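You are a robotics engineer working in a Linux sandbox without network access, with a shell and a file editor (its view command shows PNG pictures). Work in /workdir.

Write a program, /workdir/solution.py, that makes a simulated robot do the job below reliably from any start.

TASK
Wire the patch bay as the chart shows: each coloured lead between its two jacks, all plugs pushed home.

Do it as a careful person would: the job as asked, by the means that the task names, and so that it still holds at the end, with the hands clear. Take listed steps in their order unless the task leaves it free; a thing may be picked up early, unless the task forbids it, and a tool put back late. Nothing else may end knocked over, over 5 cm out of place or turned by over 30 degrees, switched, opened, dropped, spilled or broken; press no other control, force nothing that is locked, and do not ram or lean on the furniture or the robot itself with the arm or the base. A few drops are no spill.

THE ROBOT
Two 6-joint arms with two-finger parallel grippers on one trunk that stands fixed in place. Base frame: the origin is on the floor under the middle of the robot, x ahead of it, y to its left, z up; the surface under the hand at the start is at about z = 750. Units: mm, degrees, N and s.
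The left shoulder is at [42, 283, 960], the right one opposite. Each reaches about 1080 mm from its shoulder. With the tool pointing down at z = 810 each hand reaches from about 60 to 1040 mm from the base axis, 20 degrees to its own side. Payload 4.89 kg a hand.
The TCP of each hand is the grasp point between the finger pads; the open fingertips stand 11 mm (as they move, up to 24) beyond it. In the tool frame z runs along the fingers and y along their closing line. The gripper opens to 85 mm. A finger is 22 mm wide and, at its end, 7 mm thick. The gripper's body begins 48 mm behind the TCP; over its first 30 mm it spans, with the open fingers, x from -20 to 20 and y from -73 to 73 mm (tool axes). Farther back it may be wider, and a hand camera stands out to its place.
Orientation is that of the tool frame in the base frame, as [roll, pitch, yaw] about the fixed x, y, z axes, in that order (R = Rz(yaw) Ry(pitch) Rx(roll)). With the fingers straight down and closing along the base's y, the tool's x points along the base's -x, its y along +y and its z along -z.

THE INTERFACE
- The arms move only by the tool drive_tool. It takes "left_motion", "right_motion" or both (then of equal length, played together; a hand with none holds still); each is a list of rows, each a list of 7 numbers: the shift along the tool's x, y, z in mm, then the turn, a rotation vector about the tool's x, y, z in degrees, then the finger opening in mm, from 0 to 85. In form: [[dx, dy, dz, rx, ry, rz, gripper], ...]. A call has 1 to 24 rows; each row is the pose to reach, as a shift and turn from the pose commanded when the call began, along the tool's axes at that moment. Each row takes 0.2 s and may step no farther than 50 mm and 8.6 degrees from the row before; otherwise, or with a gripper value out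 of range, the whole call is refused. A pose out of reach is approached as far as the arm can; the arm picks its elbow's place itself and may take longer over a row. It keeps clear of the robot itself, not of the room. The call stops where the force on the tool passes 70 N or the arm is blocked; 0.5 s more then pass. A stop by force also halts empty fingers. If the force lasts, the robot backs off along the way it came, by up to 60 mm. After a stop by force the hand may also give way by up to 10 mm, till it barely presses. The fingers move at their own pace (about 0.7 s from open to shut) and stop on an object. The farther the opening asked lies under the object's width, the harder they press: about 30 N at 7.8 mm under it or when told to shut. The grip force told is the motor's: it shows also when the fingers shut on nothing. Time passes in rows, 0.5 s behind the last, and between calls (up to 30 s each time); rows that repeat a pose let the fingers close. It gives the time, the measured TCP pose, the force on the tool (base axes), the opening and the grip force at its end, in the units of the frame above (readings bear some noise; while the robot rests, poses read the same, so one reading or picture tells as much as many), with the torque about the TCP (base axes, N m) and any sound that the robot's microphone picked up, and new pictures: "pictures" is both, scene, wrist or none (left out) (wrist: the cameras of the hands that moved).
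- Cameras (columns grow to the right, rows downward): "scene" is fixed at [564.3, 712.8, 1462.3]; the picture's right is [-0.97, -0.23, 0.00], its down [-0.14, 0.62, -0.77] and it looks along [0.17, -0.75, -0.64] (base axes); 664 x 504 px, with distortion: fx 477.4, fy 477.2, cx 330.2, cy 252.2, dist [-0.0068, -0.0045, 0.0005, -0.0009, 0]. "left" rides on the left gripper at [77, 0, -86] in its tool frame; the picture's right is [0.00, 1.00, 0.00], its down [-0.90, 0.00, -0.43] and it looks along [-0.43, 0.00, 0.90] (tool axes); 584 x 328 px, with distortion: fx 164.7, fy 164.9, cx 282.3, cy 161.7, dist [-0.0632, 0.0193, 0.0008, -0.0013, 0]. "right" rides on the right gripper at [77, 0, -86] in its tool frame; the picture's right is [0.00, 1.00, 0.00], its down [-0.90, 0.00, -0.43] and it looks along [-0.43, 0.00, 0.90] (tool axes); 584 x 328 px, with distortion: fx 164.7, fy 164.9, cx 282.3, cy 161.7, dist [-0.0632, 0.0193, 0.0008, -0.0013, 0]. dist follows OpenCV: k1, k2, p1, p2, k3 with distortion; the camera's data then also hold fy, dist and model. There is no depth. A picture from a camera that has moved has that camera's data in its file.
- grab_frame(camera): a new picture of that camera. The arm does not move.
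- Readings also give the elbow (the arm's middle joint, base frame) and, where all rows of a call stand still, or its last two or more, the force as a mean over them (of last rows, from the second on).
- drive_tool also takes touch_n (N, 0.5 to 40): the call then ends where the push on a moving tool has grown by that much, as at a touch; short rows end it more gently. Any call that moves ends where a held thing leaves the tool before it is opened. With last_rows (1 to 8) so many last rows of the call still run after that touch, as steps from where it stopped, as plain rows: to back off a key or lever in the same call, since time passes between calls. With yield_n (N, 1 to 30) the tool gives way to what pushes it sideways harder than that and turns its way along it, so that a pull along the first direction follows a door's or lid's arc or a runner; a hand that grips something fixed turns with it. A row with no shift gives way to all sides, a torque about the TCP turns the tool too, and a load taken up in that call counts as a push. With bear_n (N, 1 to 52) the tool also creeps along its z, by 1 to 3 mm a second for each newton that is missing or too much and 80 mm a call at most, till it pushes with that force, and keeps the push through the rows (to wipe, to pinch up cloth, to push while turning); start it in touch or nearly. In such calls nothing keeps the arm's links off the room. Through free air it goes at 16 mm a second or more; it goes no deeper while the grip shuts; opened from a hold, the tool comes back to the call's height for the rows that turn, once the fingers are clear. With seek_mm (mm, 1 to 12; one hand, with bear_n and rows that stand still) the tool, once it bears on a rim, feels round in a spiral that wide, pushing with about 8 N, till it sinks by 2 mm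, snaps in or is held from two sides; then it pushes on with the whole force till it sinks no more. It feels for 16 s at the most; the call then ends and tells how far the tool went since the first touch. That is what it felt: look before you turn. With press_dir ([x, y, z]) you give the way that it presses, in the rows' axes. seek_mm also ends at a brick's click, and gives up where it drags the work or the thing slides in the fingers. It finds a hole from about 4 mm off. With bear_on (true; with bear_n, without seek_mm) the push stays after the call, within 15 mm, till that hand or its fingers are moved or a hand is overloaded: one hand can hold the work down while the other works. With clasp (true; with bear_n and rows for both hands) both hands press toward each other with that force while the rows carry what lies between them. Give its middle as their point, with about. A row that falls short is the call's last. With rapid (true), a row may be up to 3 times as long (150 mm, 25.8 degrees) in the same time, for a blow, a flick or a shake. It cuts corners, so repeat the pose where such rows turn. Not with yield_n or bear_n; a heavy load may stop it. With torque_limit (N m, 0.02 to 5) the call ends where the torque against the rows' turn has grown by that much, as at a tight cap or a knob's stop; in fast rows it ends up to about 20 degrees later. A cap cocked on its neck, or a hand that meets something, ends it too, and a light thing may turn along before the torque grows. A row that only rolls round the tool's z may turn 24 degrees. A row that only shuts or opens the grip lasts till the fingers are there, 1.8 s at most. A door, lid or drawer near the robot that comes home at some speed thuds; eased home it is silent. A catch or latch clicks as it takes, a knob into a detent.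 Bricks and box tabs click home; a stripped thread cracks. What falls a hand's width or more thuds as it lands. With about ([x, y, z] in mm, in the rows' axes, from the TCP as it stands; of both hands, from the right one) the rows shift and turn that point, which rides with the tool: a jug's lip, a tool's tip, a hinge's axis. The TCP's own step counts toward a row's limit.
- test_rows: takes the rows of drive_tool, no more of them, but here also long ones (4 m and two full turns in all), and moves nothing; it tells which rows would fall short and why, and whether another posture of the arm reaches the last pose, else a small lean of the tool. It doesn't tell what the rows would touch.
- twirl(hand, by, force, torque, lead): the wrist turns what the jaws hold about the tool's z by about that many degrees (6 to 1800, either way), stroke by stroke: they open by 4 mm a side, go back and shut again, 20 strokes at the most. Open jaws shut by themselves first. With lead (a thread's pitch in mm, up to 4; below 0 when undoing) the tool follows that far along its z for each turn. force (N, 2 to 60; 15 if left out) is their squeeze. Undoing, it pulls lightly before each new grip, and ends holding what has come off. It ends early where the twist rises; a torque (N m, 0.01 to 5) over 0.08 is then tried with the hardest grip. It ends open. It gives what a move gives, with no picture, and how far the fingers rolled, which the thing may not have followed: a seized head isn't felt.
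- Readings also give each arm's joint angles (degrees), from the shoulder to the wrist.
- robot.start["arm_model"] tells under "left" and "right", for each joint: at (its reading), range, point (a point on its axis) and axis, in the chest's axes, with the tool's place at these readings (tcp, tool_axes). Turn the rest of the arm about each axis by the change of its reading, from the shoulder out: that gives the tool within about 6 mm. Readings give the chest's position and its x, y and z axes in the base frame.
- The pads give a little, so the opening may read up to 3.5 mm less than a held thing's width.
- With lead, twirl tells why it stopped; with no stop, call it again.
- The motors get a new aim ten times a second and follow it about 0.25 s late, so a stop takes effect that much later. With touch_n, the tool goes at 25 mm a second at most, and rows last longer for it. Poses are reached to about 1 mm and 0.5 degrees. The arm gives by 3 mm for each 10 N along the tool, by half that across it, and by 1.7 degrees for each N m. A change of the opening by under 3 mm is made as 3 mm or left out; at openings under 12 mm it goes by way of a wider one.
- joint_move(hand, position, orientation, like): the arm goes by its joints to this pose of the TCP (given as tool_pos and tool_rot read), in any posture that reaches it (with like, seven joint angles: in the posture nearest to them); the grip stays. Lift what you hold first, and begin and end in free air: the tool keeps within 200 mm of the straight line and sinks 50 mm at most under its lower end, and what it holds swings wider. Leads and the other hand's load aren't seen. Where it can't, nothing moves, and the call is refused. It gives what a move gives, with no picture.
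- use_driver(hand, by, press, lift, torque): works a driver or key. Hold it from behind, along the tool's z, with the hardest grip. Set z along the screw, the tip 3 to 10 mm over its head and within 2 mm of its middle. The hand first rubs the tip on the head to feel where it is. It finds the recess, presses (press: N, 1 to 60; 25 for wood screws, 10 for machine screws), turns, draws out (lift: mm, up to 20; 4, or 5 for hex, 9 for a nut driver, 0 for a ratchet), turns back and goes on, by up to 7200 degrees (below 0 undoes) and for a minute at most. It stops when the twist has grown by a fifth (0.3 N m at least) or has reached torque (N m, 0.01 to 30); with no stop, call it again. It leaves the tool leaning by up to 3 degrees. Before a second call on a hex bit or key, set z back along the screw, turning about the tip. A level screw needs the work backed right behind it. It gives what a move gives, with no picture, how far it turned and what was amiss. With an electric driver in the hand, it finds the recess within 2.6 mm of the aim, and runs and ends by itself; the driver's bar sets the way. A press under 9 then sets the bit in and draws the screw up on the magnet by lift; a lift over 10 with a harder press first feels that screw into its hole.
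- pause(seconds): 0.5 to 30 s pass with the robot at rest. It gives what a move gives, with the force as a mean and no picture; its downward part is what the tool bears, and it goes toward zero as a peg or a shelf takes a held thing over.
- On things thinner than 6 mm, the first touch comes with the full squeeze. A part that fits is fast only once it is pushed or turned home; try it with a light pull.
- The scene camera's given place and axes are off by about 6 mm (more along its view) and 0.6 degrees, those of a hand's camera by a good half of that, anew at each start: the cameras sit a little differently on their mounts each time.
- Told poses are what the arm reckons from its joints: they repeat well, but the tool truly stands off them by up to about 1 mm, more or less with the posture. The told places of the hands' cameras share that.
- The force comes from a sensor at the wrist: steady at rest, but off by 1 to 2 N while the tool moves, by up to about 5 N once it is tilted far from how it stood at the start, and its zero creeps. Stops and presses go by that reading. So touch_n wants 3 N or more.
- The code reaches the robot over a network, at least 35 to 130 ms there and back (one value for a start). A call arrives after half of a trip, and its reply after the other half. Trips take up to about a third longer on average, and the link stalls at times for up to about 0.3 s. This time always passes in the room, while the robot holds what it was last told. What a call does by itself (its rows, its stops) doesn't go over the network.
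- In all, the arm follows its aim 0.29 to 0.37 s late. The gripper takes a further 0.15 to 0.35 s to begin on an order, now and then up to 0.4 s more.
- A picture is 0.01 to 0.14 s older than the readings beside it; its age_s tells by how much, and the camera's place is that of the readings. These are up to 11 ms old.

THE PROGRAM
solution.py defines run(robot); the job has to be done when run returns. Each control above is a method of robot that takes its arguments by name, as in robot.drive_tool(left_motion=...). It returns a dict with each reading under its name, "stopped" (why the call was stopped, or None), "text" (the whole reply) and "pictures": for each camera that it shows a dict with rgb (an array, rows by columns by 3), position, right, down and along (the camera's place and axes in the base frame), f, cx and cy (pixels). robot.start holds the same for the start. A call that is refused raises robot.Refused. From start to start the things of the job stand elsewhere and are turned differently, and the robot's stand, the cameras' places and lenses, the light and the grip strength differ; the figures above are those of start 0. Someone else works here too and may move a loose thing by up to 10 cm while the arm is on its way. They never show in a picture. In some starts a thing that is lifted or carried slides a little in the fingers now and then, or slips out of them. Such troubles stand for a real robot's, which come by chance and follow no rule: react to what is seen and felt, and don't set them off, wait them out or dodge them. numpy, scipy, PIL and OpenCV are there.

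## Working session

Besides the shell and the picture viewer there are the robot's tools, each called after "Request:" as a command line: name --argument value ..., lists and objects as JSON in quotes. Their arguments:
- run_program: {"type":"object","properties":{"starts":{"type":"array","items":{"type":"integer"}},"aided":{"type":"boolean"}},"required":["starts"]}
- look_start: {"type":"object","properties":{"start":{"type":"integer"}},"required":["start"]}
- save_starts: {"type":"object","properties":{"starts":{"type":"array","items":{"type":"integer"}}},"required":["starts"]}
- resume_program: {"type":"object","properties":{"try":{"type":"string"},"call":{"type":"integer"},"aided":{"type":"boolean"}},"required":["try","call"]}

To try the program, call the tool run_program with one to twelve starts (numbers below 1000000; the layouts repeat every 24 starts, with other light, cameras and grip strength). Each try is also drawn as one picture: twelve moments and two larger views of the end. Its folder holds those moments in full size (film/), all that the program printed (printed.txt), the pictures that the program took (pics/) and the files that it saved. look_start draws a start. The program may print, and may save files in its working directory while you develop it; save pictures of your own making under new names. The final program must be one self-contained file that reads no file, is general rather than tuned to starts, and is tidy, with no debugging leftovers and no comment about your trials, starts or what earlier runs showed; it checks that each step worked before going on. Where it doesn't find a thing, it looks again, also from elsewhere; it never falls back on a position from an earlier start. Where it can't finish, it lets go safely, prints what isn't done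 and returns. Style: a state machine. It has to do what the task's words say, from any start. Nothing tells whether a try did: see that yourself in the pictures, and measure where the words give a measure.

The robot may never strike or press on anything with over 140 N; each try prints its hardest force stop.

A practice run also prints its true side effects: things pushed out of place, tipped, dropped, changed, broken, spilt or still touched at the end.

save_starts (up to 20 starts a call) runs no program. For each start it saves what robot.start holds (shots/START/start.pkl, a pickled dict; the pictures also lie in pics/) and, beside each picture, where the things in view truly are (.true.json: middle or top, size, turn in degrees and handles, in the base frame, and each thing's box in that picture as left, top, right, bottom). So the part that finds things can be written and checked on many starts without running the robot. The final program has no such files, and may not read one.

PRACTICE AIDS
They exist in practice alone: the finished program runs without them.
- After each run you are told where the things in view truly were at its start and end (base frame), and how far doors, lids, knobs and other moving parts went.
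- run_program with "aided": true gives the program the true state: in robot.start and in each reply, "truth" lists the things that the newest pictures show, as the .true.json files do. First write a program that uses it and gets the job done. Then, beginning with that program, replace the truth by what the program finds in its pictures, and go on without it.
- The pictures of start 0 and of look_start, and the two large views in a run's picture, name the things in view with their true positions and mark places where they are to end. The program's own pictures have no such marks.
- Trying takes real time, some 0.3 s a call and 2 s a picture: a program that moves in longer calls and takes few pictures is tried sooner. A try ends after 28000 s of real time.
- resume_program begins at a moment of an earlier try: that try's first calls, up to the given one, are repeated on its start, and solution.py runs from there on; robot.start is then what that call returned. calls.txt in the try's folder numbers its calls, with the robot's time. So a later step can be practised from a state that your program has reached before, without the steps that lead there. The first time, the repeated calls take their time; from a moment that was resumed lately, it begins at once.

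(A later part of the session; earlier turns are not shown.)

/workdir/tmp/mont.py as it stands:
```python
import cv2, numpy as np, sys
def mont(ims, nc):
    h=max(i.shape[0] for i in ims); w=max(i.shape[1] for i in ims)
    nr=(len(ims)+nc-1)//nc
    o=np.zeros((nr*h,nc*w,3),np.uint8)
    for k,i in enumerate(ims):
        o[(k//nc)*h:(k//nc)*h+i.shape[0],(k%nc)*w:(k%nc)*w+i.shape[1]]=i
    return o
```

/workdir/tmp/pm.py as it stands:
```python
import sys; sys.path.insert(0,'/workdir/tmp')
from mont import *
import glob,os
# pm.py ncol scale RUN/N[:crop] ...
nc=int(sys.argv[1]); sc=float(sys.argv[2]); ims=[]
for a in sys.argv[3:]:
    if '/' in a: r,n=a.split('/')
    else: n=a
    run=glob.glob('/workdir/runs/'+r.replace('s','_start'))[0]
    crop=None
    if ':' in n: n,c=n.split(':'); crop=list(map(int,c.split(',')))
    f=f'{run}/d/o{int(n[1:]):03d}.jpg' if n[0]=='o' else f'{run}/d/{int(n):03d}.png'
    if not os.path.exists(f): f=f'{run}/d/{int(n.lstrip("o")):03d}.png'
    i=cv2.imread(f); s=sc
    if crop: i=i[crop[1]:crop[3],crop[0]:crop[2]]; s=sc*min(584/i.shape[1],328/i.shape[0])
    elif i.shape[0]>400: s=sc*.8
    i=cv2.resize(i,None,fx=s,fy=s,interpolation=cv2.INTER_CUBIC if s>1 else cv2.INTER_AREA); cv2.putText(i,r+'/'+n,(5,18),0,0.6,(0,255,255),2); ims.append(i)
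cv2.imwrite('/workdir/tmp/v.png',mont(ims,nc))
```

```bash
cd /workdir && python3 tmp/pm.py 2 1.0 021s51/5 021s51/7 021s51/19 021s51/12; cat parts/d_room.py | sed -n 60,230p
```

```text
    radius = np.hypot(*np.mgrid[-n:n + 1, -n:n + 1]) * step
    level = np.sqrt(np.maximum(image, 0.0))

    def zone(weight):
        return cv2.filter2D(level, -1, (weight / weight.sum()).astype(np.float32))

    hole = zone(ramp(radius, 3.5, 2.0))
    ring = ramp(np.abs(radius - 6.2), 2.4, 1.2)
    around = zone(ramp(np.abs(radius - 11.0), 1.8, 0.8))
    y, x = np.mgrid[-n:n + 1, -n:n + 1]
    halves = [zone(ring * (side >= 0)) for side in (x, -x, y, -y)]
    return 0.5 * (np.min(halves, axis=0) + zone(ring)) - 0.6 * hole - 0.4 * around


class Bay:
    """The patch bay. Its axes run along the rows to the right, from the IN row to the OUT row, and up."""

    def __init__(self, centre, yaw):
        self.centre, self.yaw = np.array(centre, float), float(yaw)

    @property
    def axes(self):
        return frame(UP, heading(self.yaw))

    def jack(self, jack):
        row, column = jack
        return self.centre + self.axes @ [(column - (COLUMNS - 1) / 2) * PITCH, (0.5 - row) * ROW_GAP, 0.0]

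    def jacks(self):
        return np.array([self.jack(j) for j in JACKS])

    def box(self):
        return Box(self.centre - UP * BAY_HEIGHT / 2, self.axes, np.r_[BAY_HALF, BAY_HEIGHT / 2])

    def sunk(self, tips):
        """How deep these tips would be in the case, where there is no jack to take them."""
        off_jack = np.linalg.norm(flat(tips[..., None, :] - self.jacks()), axis=-1).min(-1)
        return np.maximum(-2.0 - self.box().distance(tips), 0.0) * ramp(off_jack, 4.0, 8.0)


def match_pattern(layers, size, pattern, yaws, edge):
    """Slides a weighted pattern of (layer, cell offset, weight) over top views: (cell, yaw, strength)."""
    n = size - 2 * edge
    best = (None, 0.0, -np.inf)
    for yaw in yaws:
        total = np.zeros((n, n), np.float32)
        for layer, offset, weight in pattern(yaw):
            i, j = np.round(offset[:2]).astype(int) + edge
            total += weight * layers[layer][i:i + n, j:j + n]
        i, j = np.unravel_index(np.argmax(total), total.shape)
        if total[i, j] > best[2]:
            best = ((i + edge, j + edge), yaw, float(total[i, j]))
    return best


def search_bay(views, centre, half, yaws, seated, step=2.0, slack=0):
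    """Best match in the views of the open jacks and the plugs that are seated, each within the slack: (bay, strength)."""
    grid = plane_grid(flat(centre) + UP * PANEL_Z, np.eye(3), (half + 190, half + 190), step)
    layers, disc = collections.defaultdict(float), cv2.getStructuringElement(cv2.MORPH_ELLIPSE, (2 * int(slack / step) + 1,) * 2)
    for view in views:
        grey, clear = view.sample(grid, view.grey, view.clear)
        shown = {colour: 0.05 * view.sample(grid + UP * BARREL_HALF, view.mask(colour)) for colour in seated.values()}
        shown[None] = np.clip(ring_response(grey, step), -0.02, 0.1) * (cv2.erode(clear, np.ones((9, 9))) > 0.9)
        for key, layer in shown.items():
            layers[key] += cv2.GaussianBlur(cv2.dilate(layer, disc), (0, 0), 0.8 + slack / 3) / len(views)

    def pattern(yaw):
        bay = Bay(np.zeros(3), yaw)
        return ([(seated.get(jack), bay.jack(jack) / step, 1 / len(JACKS)) for jack in JACKS]
                + [(None, bay.jack(beyond) / step, -1 / len(JACKS)) for beyond in itertools.product((OUT, IN), (-1, COLUMNS))])

    cell, yaw, strength = match_pattern(layers, len(grid), pattern, yaws, int(190 / step))
    return Bay(grid[cell], yaw), strength


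def sight_jacks(view, bay, reach=5.0, skip=()):
    """The open jacks that show clearly near their expected places: [(view, jack, pixel)]."""
    step, found = 0.5, []
    place = view.pose()[0]
    for jack in JACKS:
        way = bay.jack(jack) - place
        if jack in skip or angle_between(way, -UP) > 58 or np.linalg.norm(way) > 340:
            continue
        grid = plane_grid(bay.jack(jack), bay.axes, (reach + 12, reach + 12), step)
        grey, clear = view.sample(grid, view.grey, view.clear)
        response = ring_response(grey, step)[24:-24, 24:-24]
        i, j = np.unravel_index(np.argmax(response), response.shape)
        inside = 0 < i < len(response) - 1 and 0 < j < len(response) - 1
        if not inside or response[i, j] < 0.1 or clear[i + 4:i + 45, j + 4:j + 45].min() < 0.9:
            continue
        shift = [0.5 * (a - c) / (a - 2 * b + c - 1e-9) for a, b, c in (response[i - 1:i + 2, j], response[i, j - 1:j + 2])]
        found.append((view, jack, view.project(grid[i + 24, j + 24] + step * bay.axes[:, :2] @ shift)))
    return found


def fit_bay(sightings, bay, camera=None):
    """The bay's pose that explains the sightings; with a camera given, that camera's mount is fitted too."""
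    groups = [(view, list(group)) for view, group in itertools.groupby(sightings, key=lambda s: s[0])]
    slack = np.r_[0.8, 0.8, 0.8, 0.15, 0.15, 0.15]

    def misfit(x):
        trial = Bay(bay.centre + x[:3], bay.yaw + x[3])
        parts = [x[:4] / [30.0, 30.0, 0.2, 5.0], x[4:10] / np.r_[3.0, 3.0, 5.0, 0.4, 0.4, 0.4]]
        for k, (view, group) in enumerate(groups):
            own = x[10 + 6 * k:16 + 6 * k]
            mount = (x[4:10] if view.camera is camera else view.camera.mount) + own * slack
            error = view.project([trial.jack(jack) for _, jack, _ in group], mount) - [pixel for _, _, pixel in group]
            parts += [np.arcsinh(error.ravel() / 0.4), own * 2.0]
        return np.concatenate(parts)

    x = optimize.least_squares(misfit, np.r_[np.zeros(4), camera.mount if camera else np.zeros(6), np.zeros(6 * len(groups))]).x
    if camera is not None:
        camera.mount = x[4:10]
    return Bay(bay.centre + flat(x[:3]), bay.yaw + x[3])


# ---------------------------------------------------------------------- chart

class Chart:
    """The leaning chart. Its axes run to the right, up its face and out of it."""

    def __init__(self, foot, yaw):
        self.foot, self.yaw = np.array(foot, float), float(yaw)
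        self.axes = frame(UP, heading(yaw)) @ spin([90.0 - CHART_LEAN, 0.0, 0.0])

    def spot(self, row, column):
        return self.foot + self.axes @ [(column - (COLUMNS - 1) / 2) * CHART_PITCH, CHART_ROWS[row], 0.0]

    def pattern(self):
        """The printed jacks count for a place, the paper between them against it."""
        spots = [(row, self.spot(row, column), 1 / len(JACKS)) for row, column in JACKS]
        return spots + [(row, self.spot(row, column - 0.5), -1 / len(JACKS))
                        for row in (OUT, IN) for column in range(COLUMNS + 1)]

    def box(self, border=0.0):
        """The board with the stand behind it."""
        return Box(self.foot + self.axes @ [0.0, CHART_LENGTH / 2, -100.0], self.axes,
                   np.array([CHART_WIDTH / 2, CHART_LENGTH / 2, 100.0]) + border)

    def read(self, view):
        """The wiring {colour: its two jacks}, or None if this view does not show it beyond doubt."""
        patch = plane_grid(np.zeros(3), self.axes, (2.0, 2.0), 2.0).reshape(-1, 3)
        wiring = {}
        for row, column in JACKS:
            spot = self.spot(row, column) + patch
            beside = np.concatenate([self.spot(row, column + side) + patch for side in (-0.5, 0.5)])
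            if view.sample(np.concatenate([spot, beside]), view.clear).min() < 0.9:
                return None
            fits = {colour: view.sample(spot, view.mask(colour)).mean() for colour in HUES}
            colour = max(fits, key=fits.get)
            if fits[colour] < 0.4:
                shade = view.sample(spot, view.grey).mean() / max(np.median(view.sample(beside, view.grey)), 0.01)
                colour = "white" if shade > 0.9 else None
            if colour:
                wiring.setdefault(colour, []).append((row, column))
        return wiring if wiring and all(len(jacks) == 2 for jacks in wiring.values()) else None


def ink(view):
    return cv2.GaussianBlur(np.max([view.mask(colour) for colour in HUES], axis=0), (0, 0), 1.6) * view.clear


def search_chart(view, centre, half, yaws, step=3.0):
    """Best match of the printed jack map in one view: (chart, strength)."""
    grid = plane_grid(flat(centre) + UP * TABLE_Z, np.eye(3), (half + 240, half + 240), step)
    image = ink(view)
    layers = [view.sample(grid + UP * Chart(np.zeros(3), 0.0).spot(row, 0)[2], image) for row in (OUT, IN)]
    cell, yaw, strength = match_pattern(
        layers, len(grid), lambda yaw: [(row, spot / step, weight) for row, spot, weight in Chart(np.zeros(3), yaw).pattern()],
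        yaws, int(240 / step))
    return Chart(grid[cell], yaw), strength
```

View /workdir/tmp/v.png

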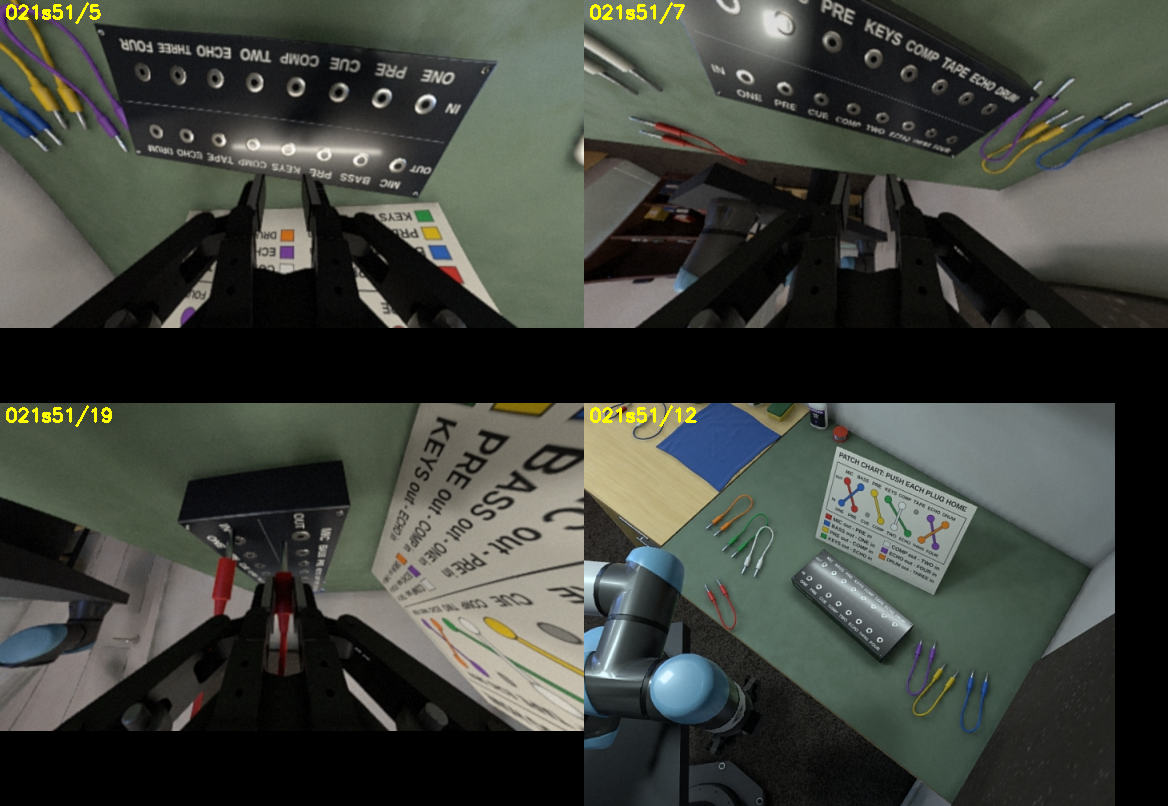

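```bash
cd /workdir && tmp/lg2 021_start55 238 247 200; echo ======; tmp/lg2 021_start53 162 168 200; echo =====; tmp/lg2 021_start35 185 192 200
```

```text
c1234 p238 take_second purple | p241 2nd [-10, -41, 24, 0.63, [0.41, 0.14 | p241 second plan 23.3 right 45.0 20.5 20.0 leans [-102, -102, -102, -102, -102, -102] [[-40, -48], [-40, -64], [-20, -80], [0, -96], [20, -80], [40, -64]] | p241 after green 53.5 | p241 after white 32.0 | p242 last look [ 0. 0. -0.] 0.1 0.0 0.0 | - | p242 creep stop stopped in row 5 (right hand): the force on the tool changed by as much as was asked; the [-2.4 1.2 5.1] [ 862. -157. 870.] | p242 creep stop stopped in row 4 (right hand): the force on the tool changed by as much as was asked; the [0.3 0.5 1.2] [ 862. -157. 867.] | p242 creep stop stopped in row 3 (right hand): the force on the tool changed by as much as was asked; the [-1.7 0.5 0.2] [ 864. -158. 866.] | p242 SETBACK stopped in row 3 (right hand): the force on the tool changed by as much as was asked; the commanded pose now lies on the row's line, as far along as the tool got
c1252 p243 take_second purple | p246 2nd [13, -54, 15, 0.78, [0.69, -0.28 | p246 second plan 1000.0 | p246 after green 1000.0 | p246 after white 1000.0 | p246 SETBACK the loose plug cannot be brought to its jack
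c1261 p247 take_second purple
======

c788 p163 take_second purple | p166 2nd [-15, -39, 23, 0.8, [0.44, 0.07 | p166 second plan 9.1 right 35.0 4.6 20.0 leans [-91, -91, -91, -91, -91, -76, -76, -76] [[-40, -48], [-40, -64], [-40, -80], [-20, -96], [0, -96], [0, -96], [20, -80], [40, -64]] | p167 last look [ 0. -0. -0.1] 0.3 0.13 0.17 | - | p167 width 16.1 36.9 [ 0.7 -0.5 3.1] [ 4. -6.4 5.5] | p167 SETBACK the fingers stopped at 16 mm
c809 p168 take_second purple
=====
 | p185 2nd [-10, -123, -38, 0.82, [0.53, -0.59 | p185 second plan 27.8 left 35.0 0.9 28.0 leans [-93, -93, -93, -108, -123, -138, -138] [[-20, -112], [-40, -96], [-40, -80], [-40, -80], [-40, -80], [-40, -80], [-40, -64]] | p185 after red 2.2 | p185 tare left [ 1.8 -0.6 -0.2] 45
c973 p186 take_second red | p189 2nd [21, -65, 11, 0.92, [0.76, -0.41 | p189 second plan 21.1 left 45.0 18.9 28.0 leans [-63] [[40, -64]] | p190 last look [ 0.2 -0.2 -0.2] 1.0 0.84 1.0 | TRUE along 2.2 off [3.1 1.6 1.5] ang 45.5 | p190 width 0.0 35.4 [-0.6 -0.4 -0.3] [ 1.1 -0.4 0.3] | p190 SETBACK the fingers stopped at 0 mm
c992 p191 check_second red
```

```bash
cd /workdir && python3 tmp/pm.py 3 0.9 021s55/240 021s55/242 021s55/246 021s53/165 021s53/167 021s53/171 021s35/188 021s35/190 021s35/194
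```

```text
(no output)
```

View /workdir/tmp/v.png

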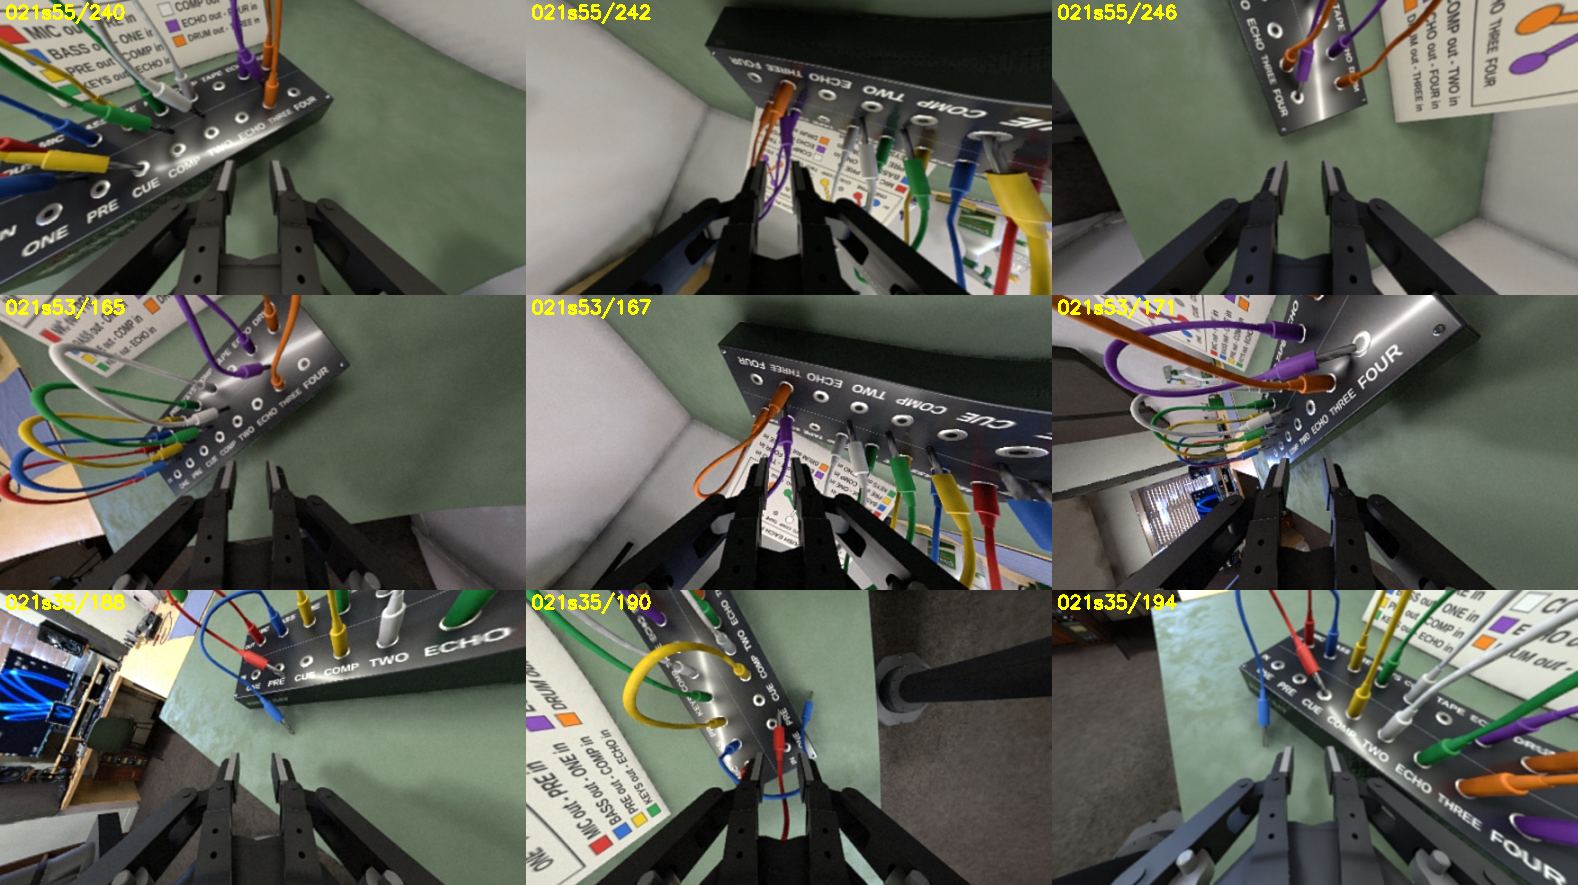

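```bash
cd /workdir && grep -n "p27[0-9]\]\|p28[0-9]\]" runs/021_start54/log.txt | grep -v "route\|look_at\|seat \[\|fixtures\|bay " | cut -c1-230 | head -50; python3 tmp/pm.py 3 0.9 021s54/277 021s54/278 021s54/279 021s54/280 021s54/281 021s54/282
```

```text
1573:[3033.4 c1363 p271]    second [[13.0, -58.0, 17.0, 0.96, [0.61, -0.17]], [13.0, -58.0, 17.0, 0.96, [0.61, -0.17]], [13.0, -58.0, 17.0, 0.96, [0.61, -0.17]]]
1574:[3033.4 c1363 p271]       TRUE along 0.4 off [3.5 1.2 2. ] ang 38.4
1578:[3036.6 c1365 p272]    second [[14.0, -57.0, 17.0, 0.93, [0.6, -0.17]], [14.0, -57.0, 17.0, 0.93, [0.6, -0.17]], [14.0, -57.0, 17.0, 0.92, [0.63, -0.2]]]
1579:[3036.6 c1365 p272]       TRUE along 0.7 off [3.5 1.5 1.9] ang 38.2
1580:[3036.6 c1365 p272]    standing red 0.76 [ 0.2 -1.1  0.8] absence 0.0 TRUE along -0.3 off [ 1.1 -1.2  0.6] ang 11.1
1581:[3036.6 c1365 p272]    standing yellow 0.85 [-0.8 -2.9  1.1] absence 0.0 TRUE along 1.9 off [ 1.5 -2.1  2.1] ang 29.5
1582:[3036.6 c1365 p272]    standing white 0.81 [-0.2 -0.7  1.4] absence 0.0 TRUE along 1.9 off [3.9 0.2 2.2] ang 37.3
1583:[3036.6 c1365 p272]   second plan 13.1 left 45.0 6.4 28.0 leans [-116, -116, -116, -116, -116, -101, -86, -71] [[0, -80], [20, -80], [40, -80], [60, -80], [80, -64], [80, -64], [80, -64], [80, -64]]
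1586:[3050.0 c1369 p273]    last look [-0.  -0.1 -0.1] 0.5 0.16 0.16 | TRUE along 0.8 off [3.4 1.4 1.8] ang 37.7
1587:[3056.8 c1373 p273]    width 14.0 31.8 [ 0.4 -0.8  0.2] [-0.9 -1.8 -0.4]
1588:[3067.5 c1376 p273] STATE seat_plug green
1589:[3068.4 c1378 p274]    in hand TRUE along 0.3 off [ 0.6 -0.3  0. ] ang 1.1
1593:[3076.5 c1385 p274]      peck 9.5 90 0.3
1600:[3087.0 c1394 p274]      peck 0.0 330 11.2
1609:[3096.9 c1403 p274]     sound ['heard: snap']
1613:[3104.4 c1408 p275] STATE choose_lead green
1617:[3136.0 c1414 p276] STATE take_second white
1624:[3147.7 c1419 p278]    second [[132.0, 56.0, -65.0, 0.72, [0.65, 0.47]], [-51.0, -9.0, 16.0, 0.54, [-0.42, 0.59]], [-59.0, -24.0, 22.0, 0.54, [-0.43, 0.43]]]
1625:[3147.7 c1419 p278]       TRUE along 140.9 off [59.4 35.8 -4.5] ang 16.3
1629:[3152.7 c1421 p279]    second [[-50.0, -13.0, 16.0, 0.44, [-0.47, 0.54]], [-54.0, -6.0, 15.0, 0.44, [-0.45, 0.59]], [-87.0, -93.0, 21.0, 0.4, [-0.6, 0.14]]]
1630:[3152.7 c1421 p279]       TRUE along -16.0 off [-22.2  46.7   0. ] ang 45.6
1634:[3162.6 c1424 p280]    second [[23.0, -24.0, 13.0, 0.44, [0.62, 0.4]], [22.0, -23.0, 13.0, 0.41, [0.45, 0.47]], [26.0, -44.0, 18.0, 0.38, [0.63, 0.2]]]
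1635:[3162.6 c1424 p280]       TRUE along -9.8 off [24.6 12.9  1.1] ang 17.9
1639:[3172.7 c1427 p281]    second [[28.0, -43.0, 15.0, 0.45, [0.68, 0.23]], [27.0, -45.0, 16.0, 0.41, [0.68, 0.24]], [26.0, -45.0, 18.0, 0.39, [0.66, 0.22]]]
1640:[3172.7 c1427 p281]       TRUE along -11.5 off [7.4 3.  1.8] ang 15.5
1644:[3178.0 c1429 p282]    second [[28.0, -43.0, 15.0, 0.38, [0.67, 0.21]], [28.0, -43.0, 15.0, 0.38, [0.67, 0.21]]]
1645:[3178.0 c1429 p282]       TRUE along -11.6 off [7.5 3.  1.8] ang 16.3
1646:[3178.0 c1429 p282] SETBACK the loose plug was not found
1647:[3178.0 c1429 p282] STATE recover white
1648:[3178.0 c1429 p282] STATE choose_lead white
1652:[3188.0 c1432 p283] STATE take_second white
1659:[3196.9 c1436 p285]    second [[50.0, 61.0, -61.0, 0.71, [0.13, -0.69]], [-96.0, -97.0, 14.0, 0.62, [-0.66, 0.33]], [33.0, 49.0, -47.0, 0.68, [0.32, 0.71]]]
1660:[3196.9 c1436 p285]       TRUE along 60.6 off [ 70.2 -38.5   0. ] ang 135.4
1664:[3208.1 c1439 p286]    second [[0.0, -32.0, 23.0, 0.41, [-0.55, 0.29]], [101.0, -60.0, 21.0, 0.35, [0.52, 0.27]]]
1665:[3208.1 c1439 p286]       TRUE along -23.3 off [-30.5  -6.9   0. ] ang 38.7
1669:[3218.4 c1442 p287]    second []
1673:[3223.4 c1444 p288]    second [[24.0, -46.0, 17.0, 0.4, [0.72, 0.26]], [16.0, -48.0, 26.0, 0.35, [0.66, 0.14]]]
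1674:[3223.4 c1444 p288]       TRUE along -15.6 off [7.1 2.4 2.4] ang 11.3
1678:[3230.8 c1446 p289]    second []
1679:[3230.8 c1446 p289] SETBACK the loose plug was not found
1680:[3230.8 c1446 p289] STATE recover white
1681:[3230.8 c1446 p289] STATE choose_lead white
```

View /workdir/tmp/v.png

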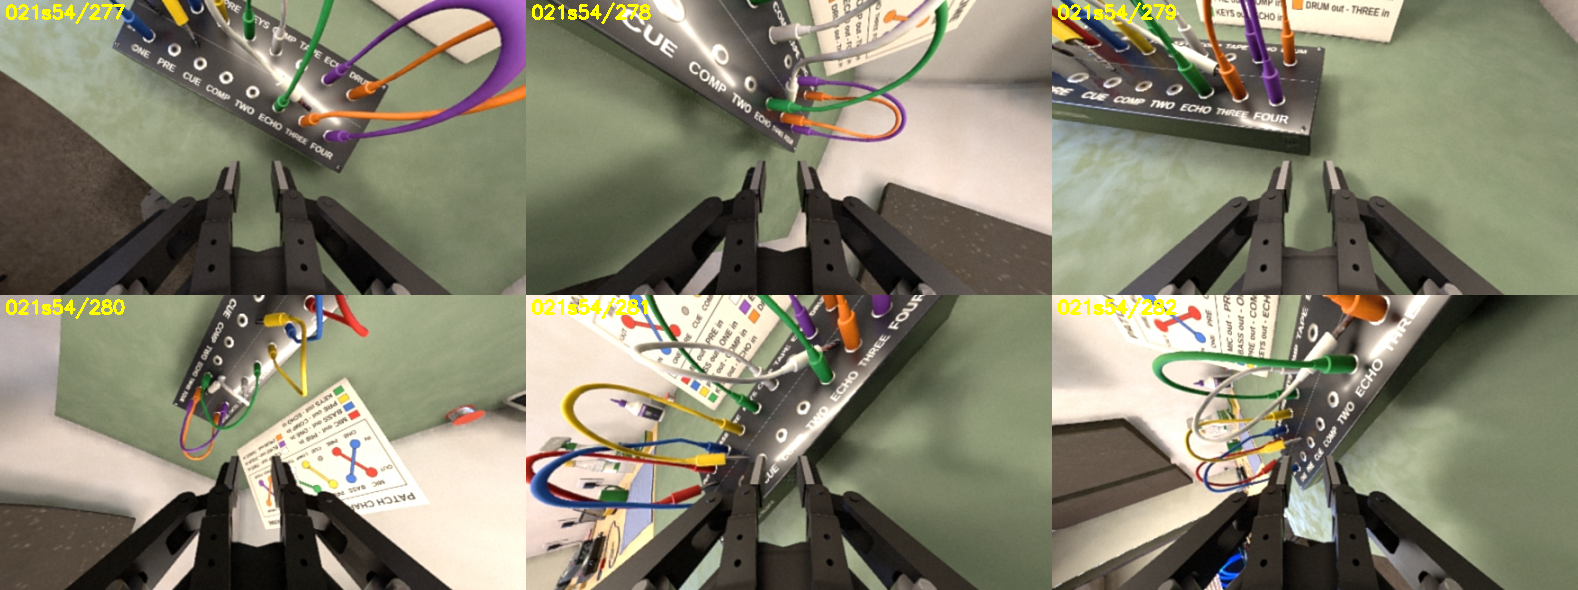

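```bash
cd /workdir && tmp/lg2 021_start54 226 276 260
```

```text
 | p227 2nd [-12, -43, 24, 0.71, [0.43, -0.02 | p227 layout 2 | p227 placed orange [-12. -43. 24.] 3
c1127 p228 take_second orange | p231 2nd [-12, -43, 25, 0.73, [0.43, 0.04
c1136 p232 check_second yellow | p235 2nd [-35, -33, 21, 0.83, [0.56, -0.24
c1145 p236 take_second orange | p239 2nd [-12, -43, 26, 0.73, [0.43, 0.02 | p239 second plan 1.7 right 35.0 0.0 28.0 leans [-41, -56, -56, -71] [[-20, -48], [-20, -48], [-40, -64], [-40, -64]] | p240 last look [ 0.1 -0. 0. ] 0.7 0.89 1.0 | - | p240 width 14.0 31.7 [-0.2 -0.1 0.2] [-0.1 0.6 -1.5] | p241 peck 0.0 330 6.5 | p241 <snap']
c1200 p243 take_second purple | p246 2nd [-13, -44, 25, 0.68, [0.44, 0.13 | p246 second plan 18.1 left 28.0 14.6 20.0 leans [-146, -131, -116, -116, -116, -116, -116, -101, -101, -86, -86] [[-40, -48], [-40, -48], [-40, -48], [-40, -64], [-20, -80], [0, -96], [20, -96], [20, -96], [40, -80], [40, -80], [40, -64]] | p246 after green 54.9 | p246 after white 24.3 | p247 last look [0.1 0.1 0.1] 1.0 0.81 1.0 | - | p247 width 14.0 31.7 [-0. 0.2 -0.5] [-1.2 -1.4 -0.9] | p248 peck 3.4 0 9.3 | p248 <snap']
c1276 p250 check_second green | p253 2nd [14, -57, 16, 0.93, [0.63, -0.2
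c1286 p254 take_second white | p257 2nd [-4, -49, 17, 0.84, [0.63, -0.32 | p257 second plan 52.5 left 45.0 5.6 28.0 leans [-56, -41, -41] [[0, -48], [0, -48], [0, -64]] | p257 after blue 52.5 | p257 after yellow 53.7 | p257 after green 1.9
c1296 p258 take_second green | p261 2nd [13, -57, 16, 0.94, [0.64, -0.21 | p261 second plan 1000.0 | p261 after red 1000.0 | p261 after blue 13.6
c1304 p262 take_second blue | p265 2nd [-24, -60, 26, 0.91, [0.04, 0.38 | p265 second plan 0.9 right 35.0 0.0 28.0 leans [-71] [[-40, -64]] | p266 last look [-0.2 0.1 0.4] 0.1 0.92 0.99 | TRUE along 1.5 off [ 0.4 -1.2 0.3] ang 5.8 | p266 width 13.5 31.4 [-0.5 0.6 0.1] [-0.2 0.4 -0.1] | p267 peck 0.0 330 5.3 | p267 <snap']
c1359 p269 take_second green | p272 2nd [14, -57, 17, 0.93, [0.6, -0.17 | p272 second plan 13.1 left 45.0 6.4 28.0 leans [-116, -116, -116, -116, -116, -101, -86, -71] [[0, -80], [20, -80], [40, -80], [60, -80], [80, -64], [80, -64], [80, -64], [80, -64]] | p273 last look [-0. -0.1 -0.1] 0.5 0.16 0.16 | TRUE along 0.8 off [3.4 1.4 1.8] ang 37.7 | p273 width 14.0 31.8 [ 0.4 -0.8 0.2] [-0.9 -1.8 -0.4] | p274 peck 0.0 330 11.2 | p274 <snap']
c1414 p276 take_second white
```

```bash
cd /workdir && python3 tmp/pm.py 3 0.9 021s54/234 021s54/243 021s54/247 021s54/249 021s54/250 021s54/254 021s54/258 021s54/263 021s54/271
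```

```text
(no output)
```

View /workdir/tmp/v.png

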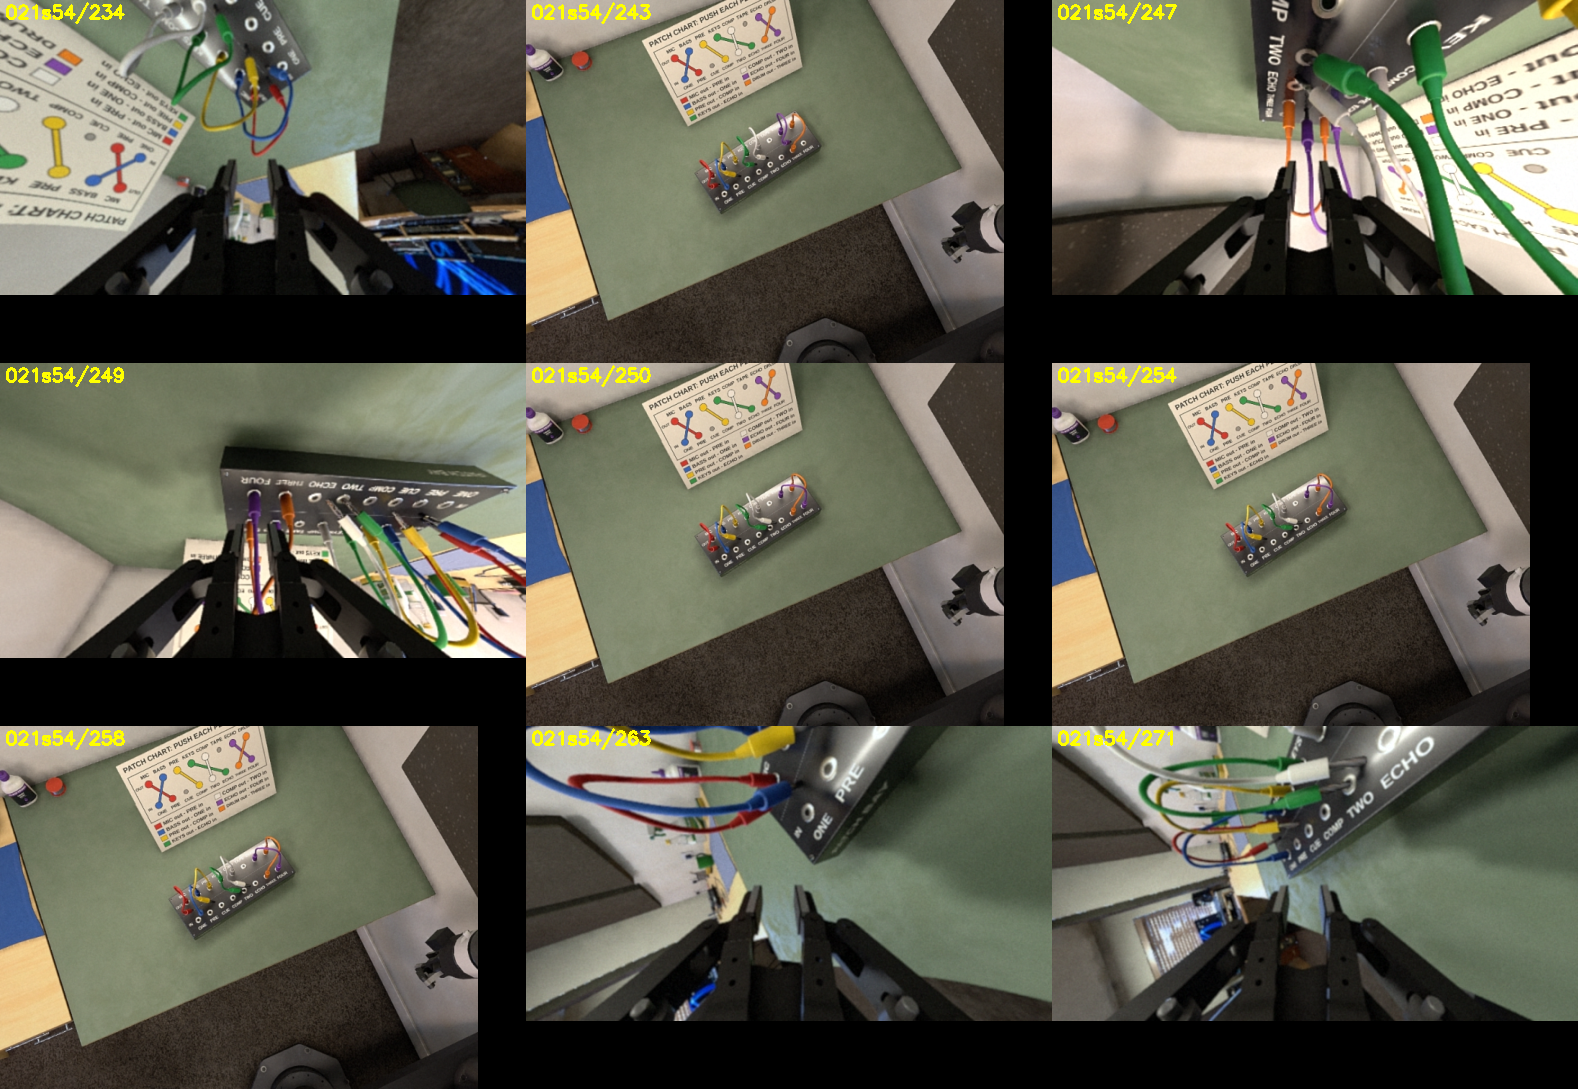

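```bash
cd /workdir && cat > tmp/d7.py <<'E'
import glob,re,sys,numpy as np,collections
rows=[]
for run in sys.argv[2:]:
    for d in sorted(glob.glob(f'/workdir/runs/{run}_start*')):
        st=None; pend=None; last=None; prev=None
        for l in open(d+'/log.txt'):
            m=re.match(r'\[ *([\d.]+) c(\d+) p(\d+)\] +(.*)',l)
            if not m: continue
            t=m[4]
            if t.startswith('STATE'):
                if pend and last and st[0]=='check_second': rows.append(pend+last); pend=None
                last=None
                if t.split()[1] in('unplug','take_first'): prev=t.split()[1][0]
                st=t.split()[1:]
            if t.startswith('hanging'): h=[float(x) for x in re.findall(r'-?[\d.]+',t)[:4]]; hp=m[3]
            if t.startswith('side'): v=t.split(); pend=[st[1],d.split('/')[-1].replace('_start','s')+'/'+hp,prev,float(v[1]),float(v[-1]),round(np.hypot(h[0],h[1])),-h[2],h[3]]
            if t.startswith('second [[') and pend and st[1]==pend[0]: last=[float(x) for x in re.findall(r'-?[\d.]+',t)[:6]]
for r in sorted(rows,key=lambda r:r[6]):
    if r[0] in sys.argv[1].split(',') : print(r[0][:2],r[1],r[2],'side %d lean %d gap %d drop %d tilt %.1f'%tuple(r[3:8]),'pred',round((r[3]+r[4]+180)%360-180),'-> (%d,%d,%d)'%tuple(r[8:11]),r[12:14],'tip',(np.array(r[8:10])+46*np.array(r[12:14])).round())
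E
python3 tmp/d7.py blue,yellow 018 019 021 | tail -62
```

```text
bl 018s23/39 t side -103 lean -21 gap 51 drop 62 tilt 0.0 pred -124 -> (-30,-36,24) [0.4, -0.11] tip [-12. -41.]
ye 018s4/57 t side -107 lean -10 gap 48 drop 62 tilt 0.0 pred -117 -> (-28,-34,26) [0.43, -0.16] tip [ -8. -41.]
ye 018s7/78 t side -95 lean -27 gap 51 drop 62 tilt 0.0 pred -122 -> (-32,-34,24) [0.38, -0.17] tip [-15. -42.]
ye 019s30/66 t side -99 lean -11 gap 51 drop 62 tilt 0.0 pred -110 -> (-26,-43,25) [0.46, -0.04] tip [ -5. -45.]
bl 019s33/39 t side -87 lean -20 gap 42 drop 62 tilt 0.2 pred -107 -> (-14,-40,24) [0.47, 0.11] tip [  8. -35.]
ye 019s34/57 t side -92 lean -38 gap 48 drop 62 tilt 0.2 pred -130 -> (-37,-32,26) [0.32, -0.14] tip [-22. -38.]
ye 019s35/57 t side -86 lean -19 gap 48 drop 62 tilt 0.0 pred -105 -> (-27,-42,24) [0.45, -0.04] tip [ -6. -44.]
bl 019s40/39 t side -84 lean -19 gap 48 drop 62 tilt 0.0 pred -103 -> (-26,-42,26) [0.31, -0.01] tip [-12. -42.]
bl 019s42/44 t side -91 lean -28 gap 48 drop 62 tilt 0.2 pred -119 -> (-24,-40,26) [0.44, -0.05] tip [ -4. -42.]
ye 019s42/62 t side -87 lean -28 gap 48 drop 62 tilt 0.2 pred -115 -> (-30,-39,25) [0.52, -0.12] tip [ -6. -45.]
ye 021s35/62 t side -86 lean -19 gap 45 drop 62 tilt 0.2 pred -105 -> (-25,-41,26) [0.47, -0.04] tip [ -3. -43.]
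bl 021s39/39 t side -87 lean -10 gap 48 drop 62 tilt 0.2 pred -97 -> (-16,-46,25) [0.44, 0.1] tip [  4. -41.]
ye 021s41/78 u side -83 lean 1 gap 49 drop 62 tilt 0.0 pred -82 -> (-11,-49,25) [0.35, 0.14] tip [  5. -43.]
ye 021s45/62 t side -96 lean -5 gap 54 drop 62 tilt 0.0 pred -101 -> (-24,-48,24) [0.48, 0.04] tip [ -2. -46.]
ye 021s48/65 t side -95 lean -1 gap 48 drop 62 tilt 0.2 pred -96 -> (-11,-47,26) [0.38, 0.09] tip [  6. -43.]
ye 021s50/62 t side -102 lean -10 gap 51 drop 62 tilt 0.2 pred -112 -> (-21,-46,28) [0.03, 0.17] tip [-20. -38.]
bl 021s53/43 t side -86 lean -16 gap 51 drop 62 tilt 0.0 pred -102 -> (-26,-42,24) [0.44, -0.1] tip [ -6. -47.]
ye 018s19/57 t side -103 lean -13 gap 52 drop 68 tilt 0.0 pred -116 -> (-29,-42,27) [0.46, -0.06] tip [ -8. -45.]
ye 018s22/57 t side -95 lean -17 gap 49 drop 68 tilt 0.2 pred -112 -> (-19,-44,26) [0.42, 0.04] tip [  0. -42.]
ye 018s8/57 t side -121 lean 2 gap 49 drop 68 tilt 0.0 pred -119 -> (-28,-39,28) [0.07, 0.03] tip [-25. -38.]
ye 019s24/65 t side -92 lean -17 gap 49 drop 68 tilt 0.2 pred -109 -> (-19,-45,25) [0.39, 0.07] tip [ -1. -42.]
ye 019s33/57 t side -99 lean -5 gap 46 drop 68 tilt 0.2 pred -104 -> (-10,-46,25) [0.42, 0.09] tip [  9. -42.]
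bl 019s37/39 t side -99 lean -11 gap 52 drop 68 tilt 0.0 pred -110 -> (-34,-44,23) [0.54, -0.1] tip [ -9. -49.]
bl 019s38/39 t side -95 lean -19 gap 52 drop 68 tilt 0.0 pred -114 -> (-28,-40,24) [0.39, -0.05] tip [-10. -42.]
ye 021s41/96 u side -80 lean -29 gap 49 drop 68 tilt 0.0 pred -109 -> (-35,-38,21) [0.51, -0.1] tip [-12. -43.]
bl 021s50/49 u side -82 lean -25 gap 49 drop 68 tilt 0.2 pred -107 -> (-22,-43,23) [0.46, -0.04] tip [ -1. -45.]
bl 021s52/51 t side -98 lean -10 gap 52 drop 68 tilt 0.0 pred -108 -> (-16,-45,23) [0.44, 0.03] tip [  4. -44.]
bl 021s55/57 t side -106 lean -12 gap 52 drop 68 tilt 0.2 pred -118 -> (-28,-52,28) [0.14, 0.18] tip [-22. -44.]
ye 021s55/85 t side -94 lean -12 gap 49 drop 68 tilt 0.0 pred -106 -> (-34,-43,22) [0.55, -0.04] tip [ -9. -45.]
bl 018s20/39 t side -95 lean -16 gap 52 drop 74 tilt 0.0 pred -111 -> (-28,-43,24) [0.45, -0.06] tip [ -7. -46.]
bl 018s22/39 t side -103 lean -2 gap 52 drop 74 tilt 0.2 pred -105 -> (-10,-46,25) [0.33, 0.22] tip [  5. -36.]
bl 018s3/45 t side -113 lean 6 gap 59 drop 74 tilt 0.2 pred -107 -> (-10,-42,24) [0.46, 0.06] tip [ 11. -39.]
ye 018s5/57 t side -95 lean -31 gap 52 drop 74 tilt 0.0 pred -126 -> (-40,-35,23) [0.52, -0.28] tip [-16. -48.]
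bl 019s39/39 t side -100 lean -10 gap 55 drop 74 tilt 0.0 pred -110 -> (-32,-45,22) [0.5, 0.01] tip [ -9. -45.]
ye 019s39/57 t side -101 lean -25 gap 52 drop 74 tilt 0.0 pred -126 -> (-44,-40,27) [0.31, -0.06] tip [-30. -43.]
ye 019s41/61 t side -97 lean -29 gap 52 drop 74 tilt 0.0 pred -126 -> (-48,-37,24) [0.43, -0.29] tip [-28. -50.]
bl 019s45/39 t side -96 lean -35 gap 52 drop 74 tilt 0.0 pred -131 -> (-50,-29,24) [0.4, -0.3] tip [-32. -43.]
ye 021s39/57 t side -99 lean -10 gap 49 drop 74 tilt 0.0 pred -109 -> (-37,-45,26) [0.42, 0.09] tip [-18. -41.]
bl 021s48/47 t side -111 lean 14 gap 56 drop 74 tilt 0.2 pred -97 -> (0,-54,28) [0.01, 0.16] tip [  0. -47.]
ye 021s55/95 u side -59 lean -57 gap 52 drop 74 tilt 0.0 pred -116 -> (-45,-36,23) [0.64, -0.28] tip [-16. -49.]
bl 018s1/34 t side -120 lean 7 gap 61 drop 80 tilt 0.2 pred -113 -> (-10,-54,28) [0.02, 0.16] tip [ -9. -47.]
bl 018s4/39 t side -103 lean -10 gap 55 drop 80 tilt 0.2 pred -113 -> (-19,-46,24) [0.42, 0.06] tip [  0. -43.]
bl 018s7/60 t side -115 lean -12 gap 62 drop 80 tilt 0.2 pred -127 -> (-28,-52,26) [0.04, 0.26] tip [-26. -40.]
bl 019s24/47 t side -116 lean 13 gap 62 drop 80 tilt 0.2 pred -103 -> (-1,-51,28) [0.04, 0.16] tip [  1. -44.]
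bl 019s30/44 t side -103 lean -11 gap 55 drop 80 tilt 0.2 pred -114 -> (-23,-55,25) [0.04, 0.38] tip [-21. -38.]
ye 021s39/67 u side -93 lean -25 gap 47 drop 80 tilt 0.0 pred -118 -> (-44,-39,23) [0.53, 0.0] tip [-20. -39.]
bl 021s49/34 t side -119 lean 7 gap 65 drop 80 tilt 0.2 pred -112 -> (-9,-51,27) [-0.02, 0.22] tip [-10. -41.]
bl 021s54/54 t side -98 lean -11 gap 52 drop 80 tilt 0.2 pred -109 -> (-24,-56,24) [0.1, 0.41] tip [-19. -37.]
ye 018s20/52 t side -116 lean -1 gap 59 drop 86 tilt 0.2 pred -117 -> (-29,-55,25) [0.17, 0.36] tip [-21. -38.]
ye 021s55/105 u side -67 lean -42 gap 52 drop 86 tilt 0.0 pred -109 -> (-36,-47,21) [0.63, -0.13] tip [ -7. -53.]
bl 018s19/39 t side -107 lean -13 gap 57 drop 92 tilt 0.0 pred -120 -> (13,-80,-2) [0.87, -0.42] tip [ 53. -99.]
bl 019s41/39 t side -116 lean 16 gap 56 drop 92 tilt -0.2 pred -100 -> (56,-70,-4) [0.99, -0.09] tip [102. -74.]
bl 021s35/39 t side -113 lean -4 gap 50 drop 92 tilt -0.2 pred -117 -> (-10,-123,-36) [0.51, -0.61] tip [  13. -151.]
ye 021s39/77 u side -102 lean -25 gap 50 drop 92 tilt 0.0 pred -127 -> (-42,-41,23) [0.51, -0.06] tip [-19. -44.]
bl 021s54/64 u side -101 lean -11 gap 53 drop 92 tilt 0.2 pred -112 -> (-25,-59,25) [0.11, 0.36] tip [-20. -42.]
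bl 021s55/67 u side -82 lean -27 gap 57 drop 92 tilt 0.2 pred -109 -> (-16,-60,26) [0.05, 0.36] tip [-14. -43.]
bl 018s5/39 t side -115 lean -16 gap 62 drop 98 tilt 0.0 pred -131 -> (-47,-41,16) [0.64, -0.23] tip [-18. -52.]
bl 019s34/39 t side -115 lean 7 gap 60 drop 98 tilt -0.2 pred -108 -> (-40,-55,18) [0.67, -0.03] tip [ -9. -56.]
bl 021s41/39 t side -115 lean 1 gap 62 drop 98 tilt -0.2 pred -114 -> (27,-83,-1) [0.92, -0.37] tip [  69. -100.]
bl 019s35/39 t side -114 lean -4 gap 57 drop 104 tilt -0.2 pred -118 -> (31,-118,-38) [0.7, -0.46] tip [  63. -139.]
bl 021s41/49 u side -112 lean 1 gap 57 drop 104 tilt 0.0 pred -111 -> (105,-62,21) [0.36, -0.06] tip [122. -65.]
ye 019s45/62 t side -146 lean 10 gap 61 drop 122 tilt -0.2 pred -136 -> (-32,-126,-38) [0.35, -0.71] tip [ -16. -159.]
```

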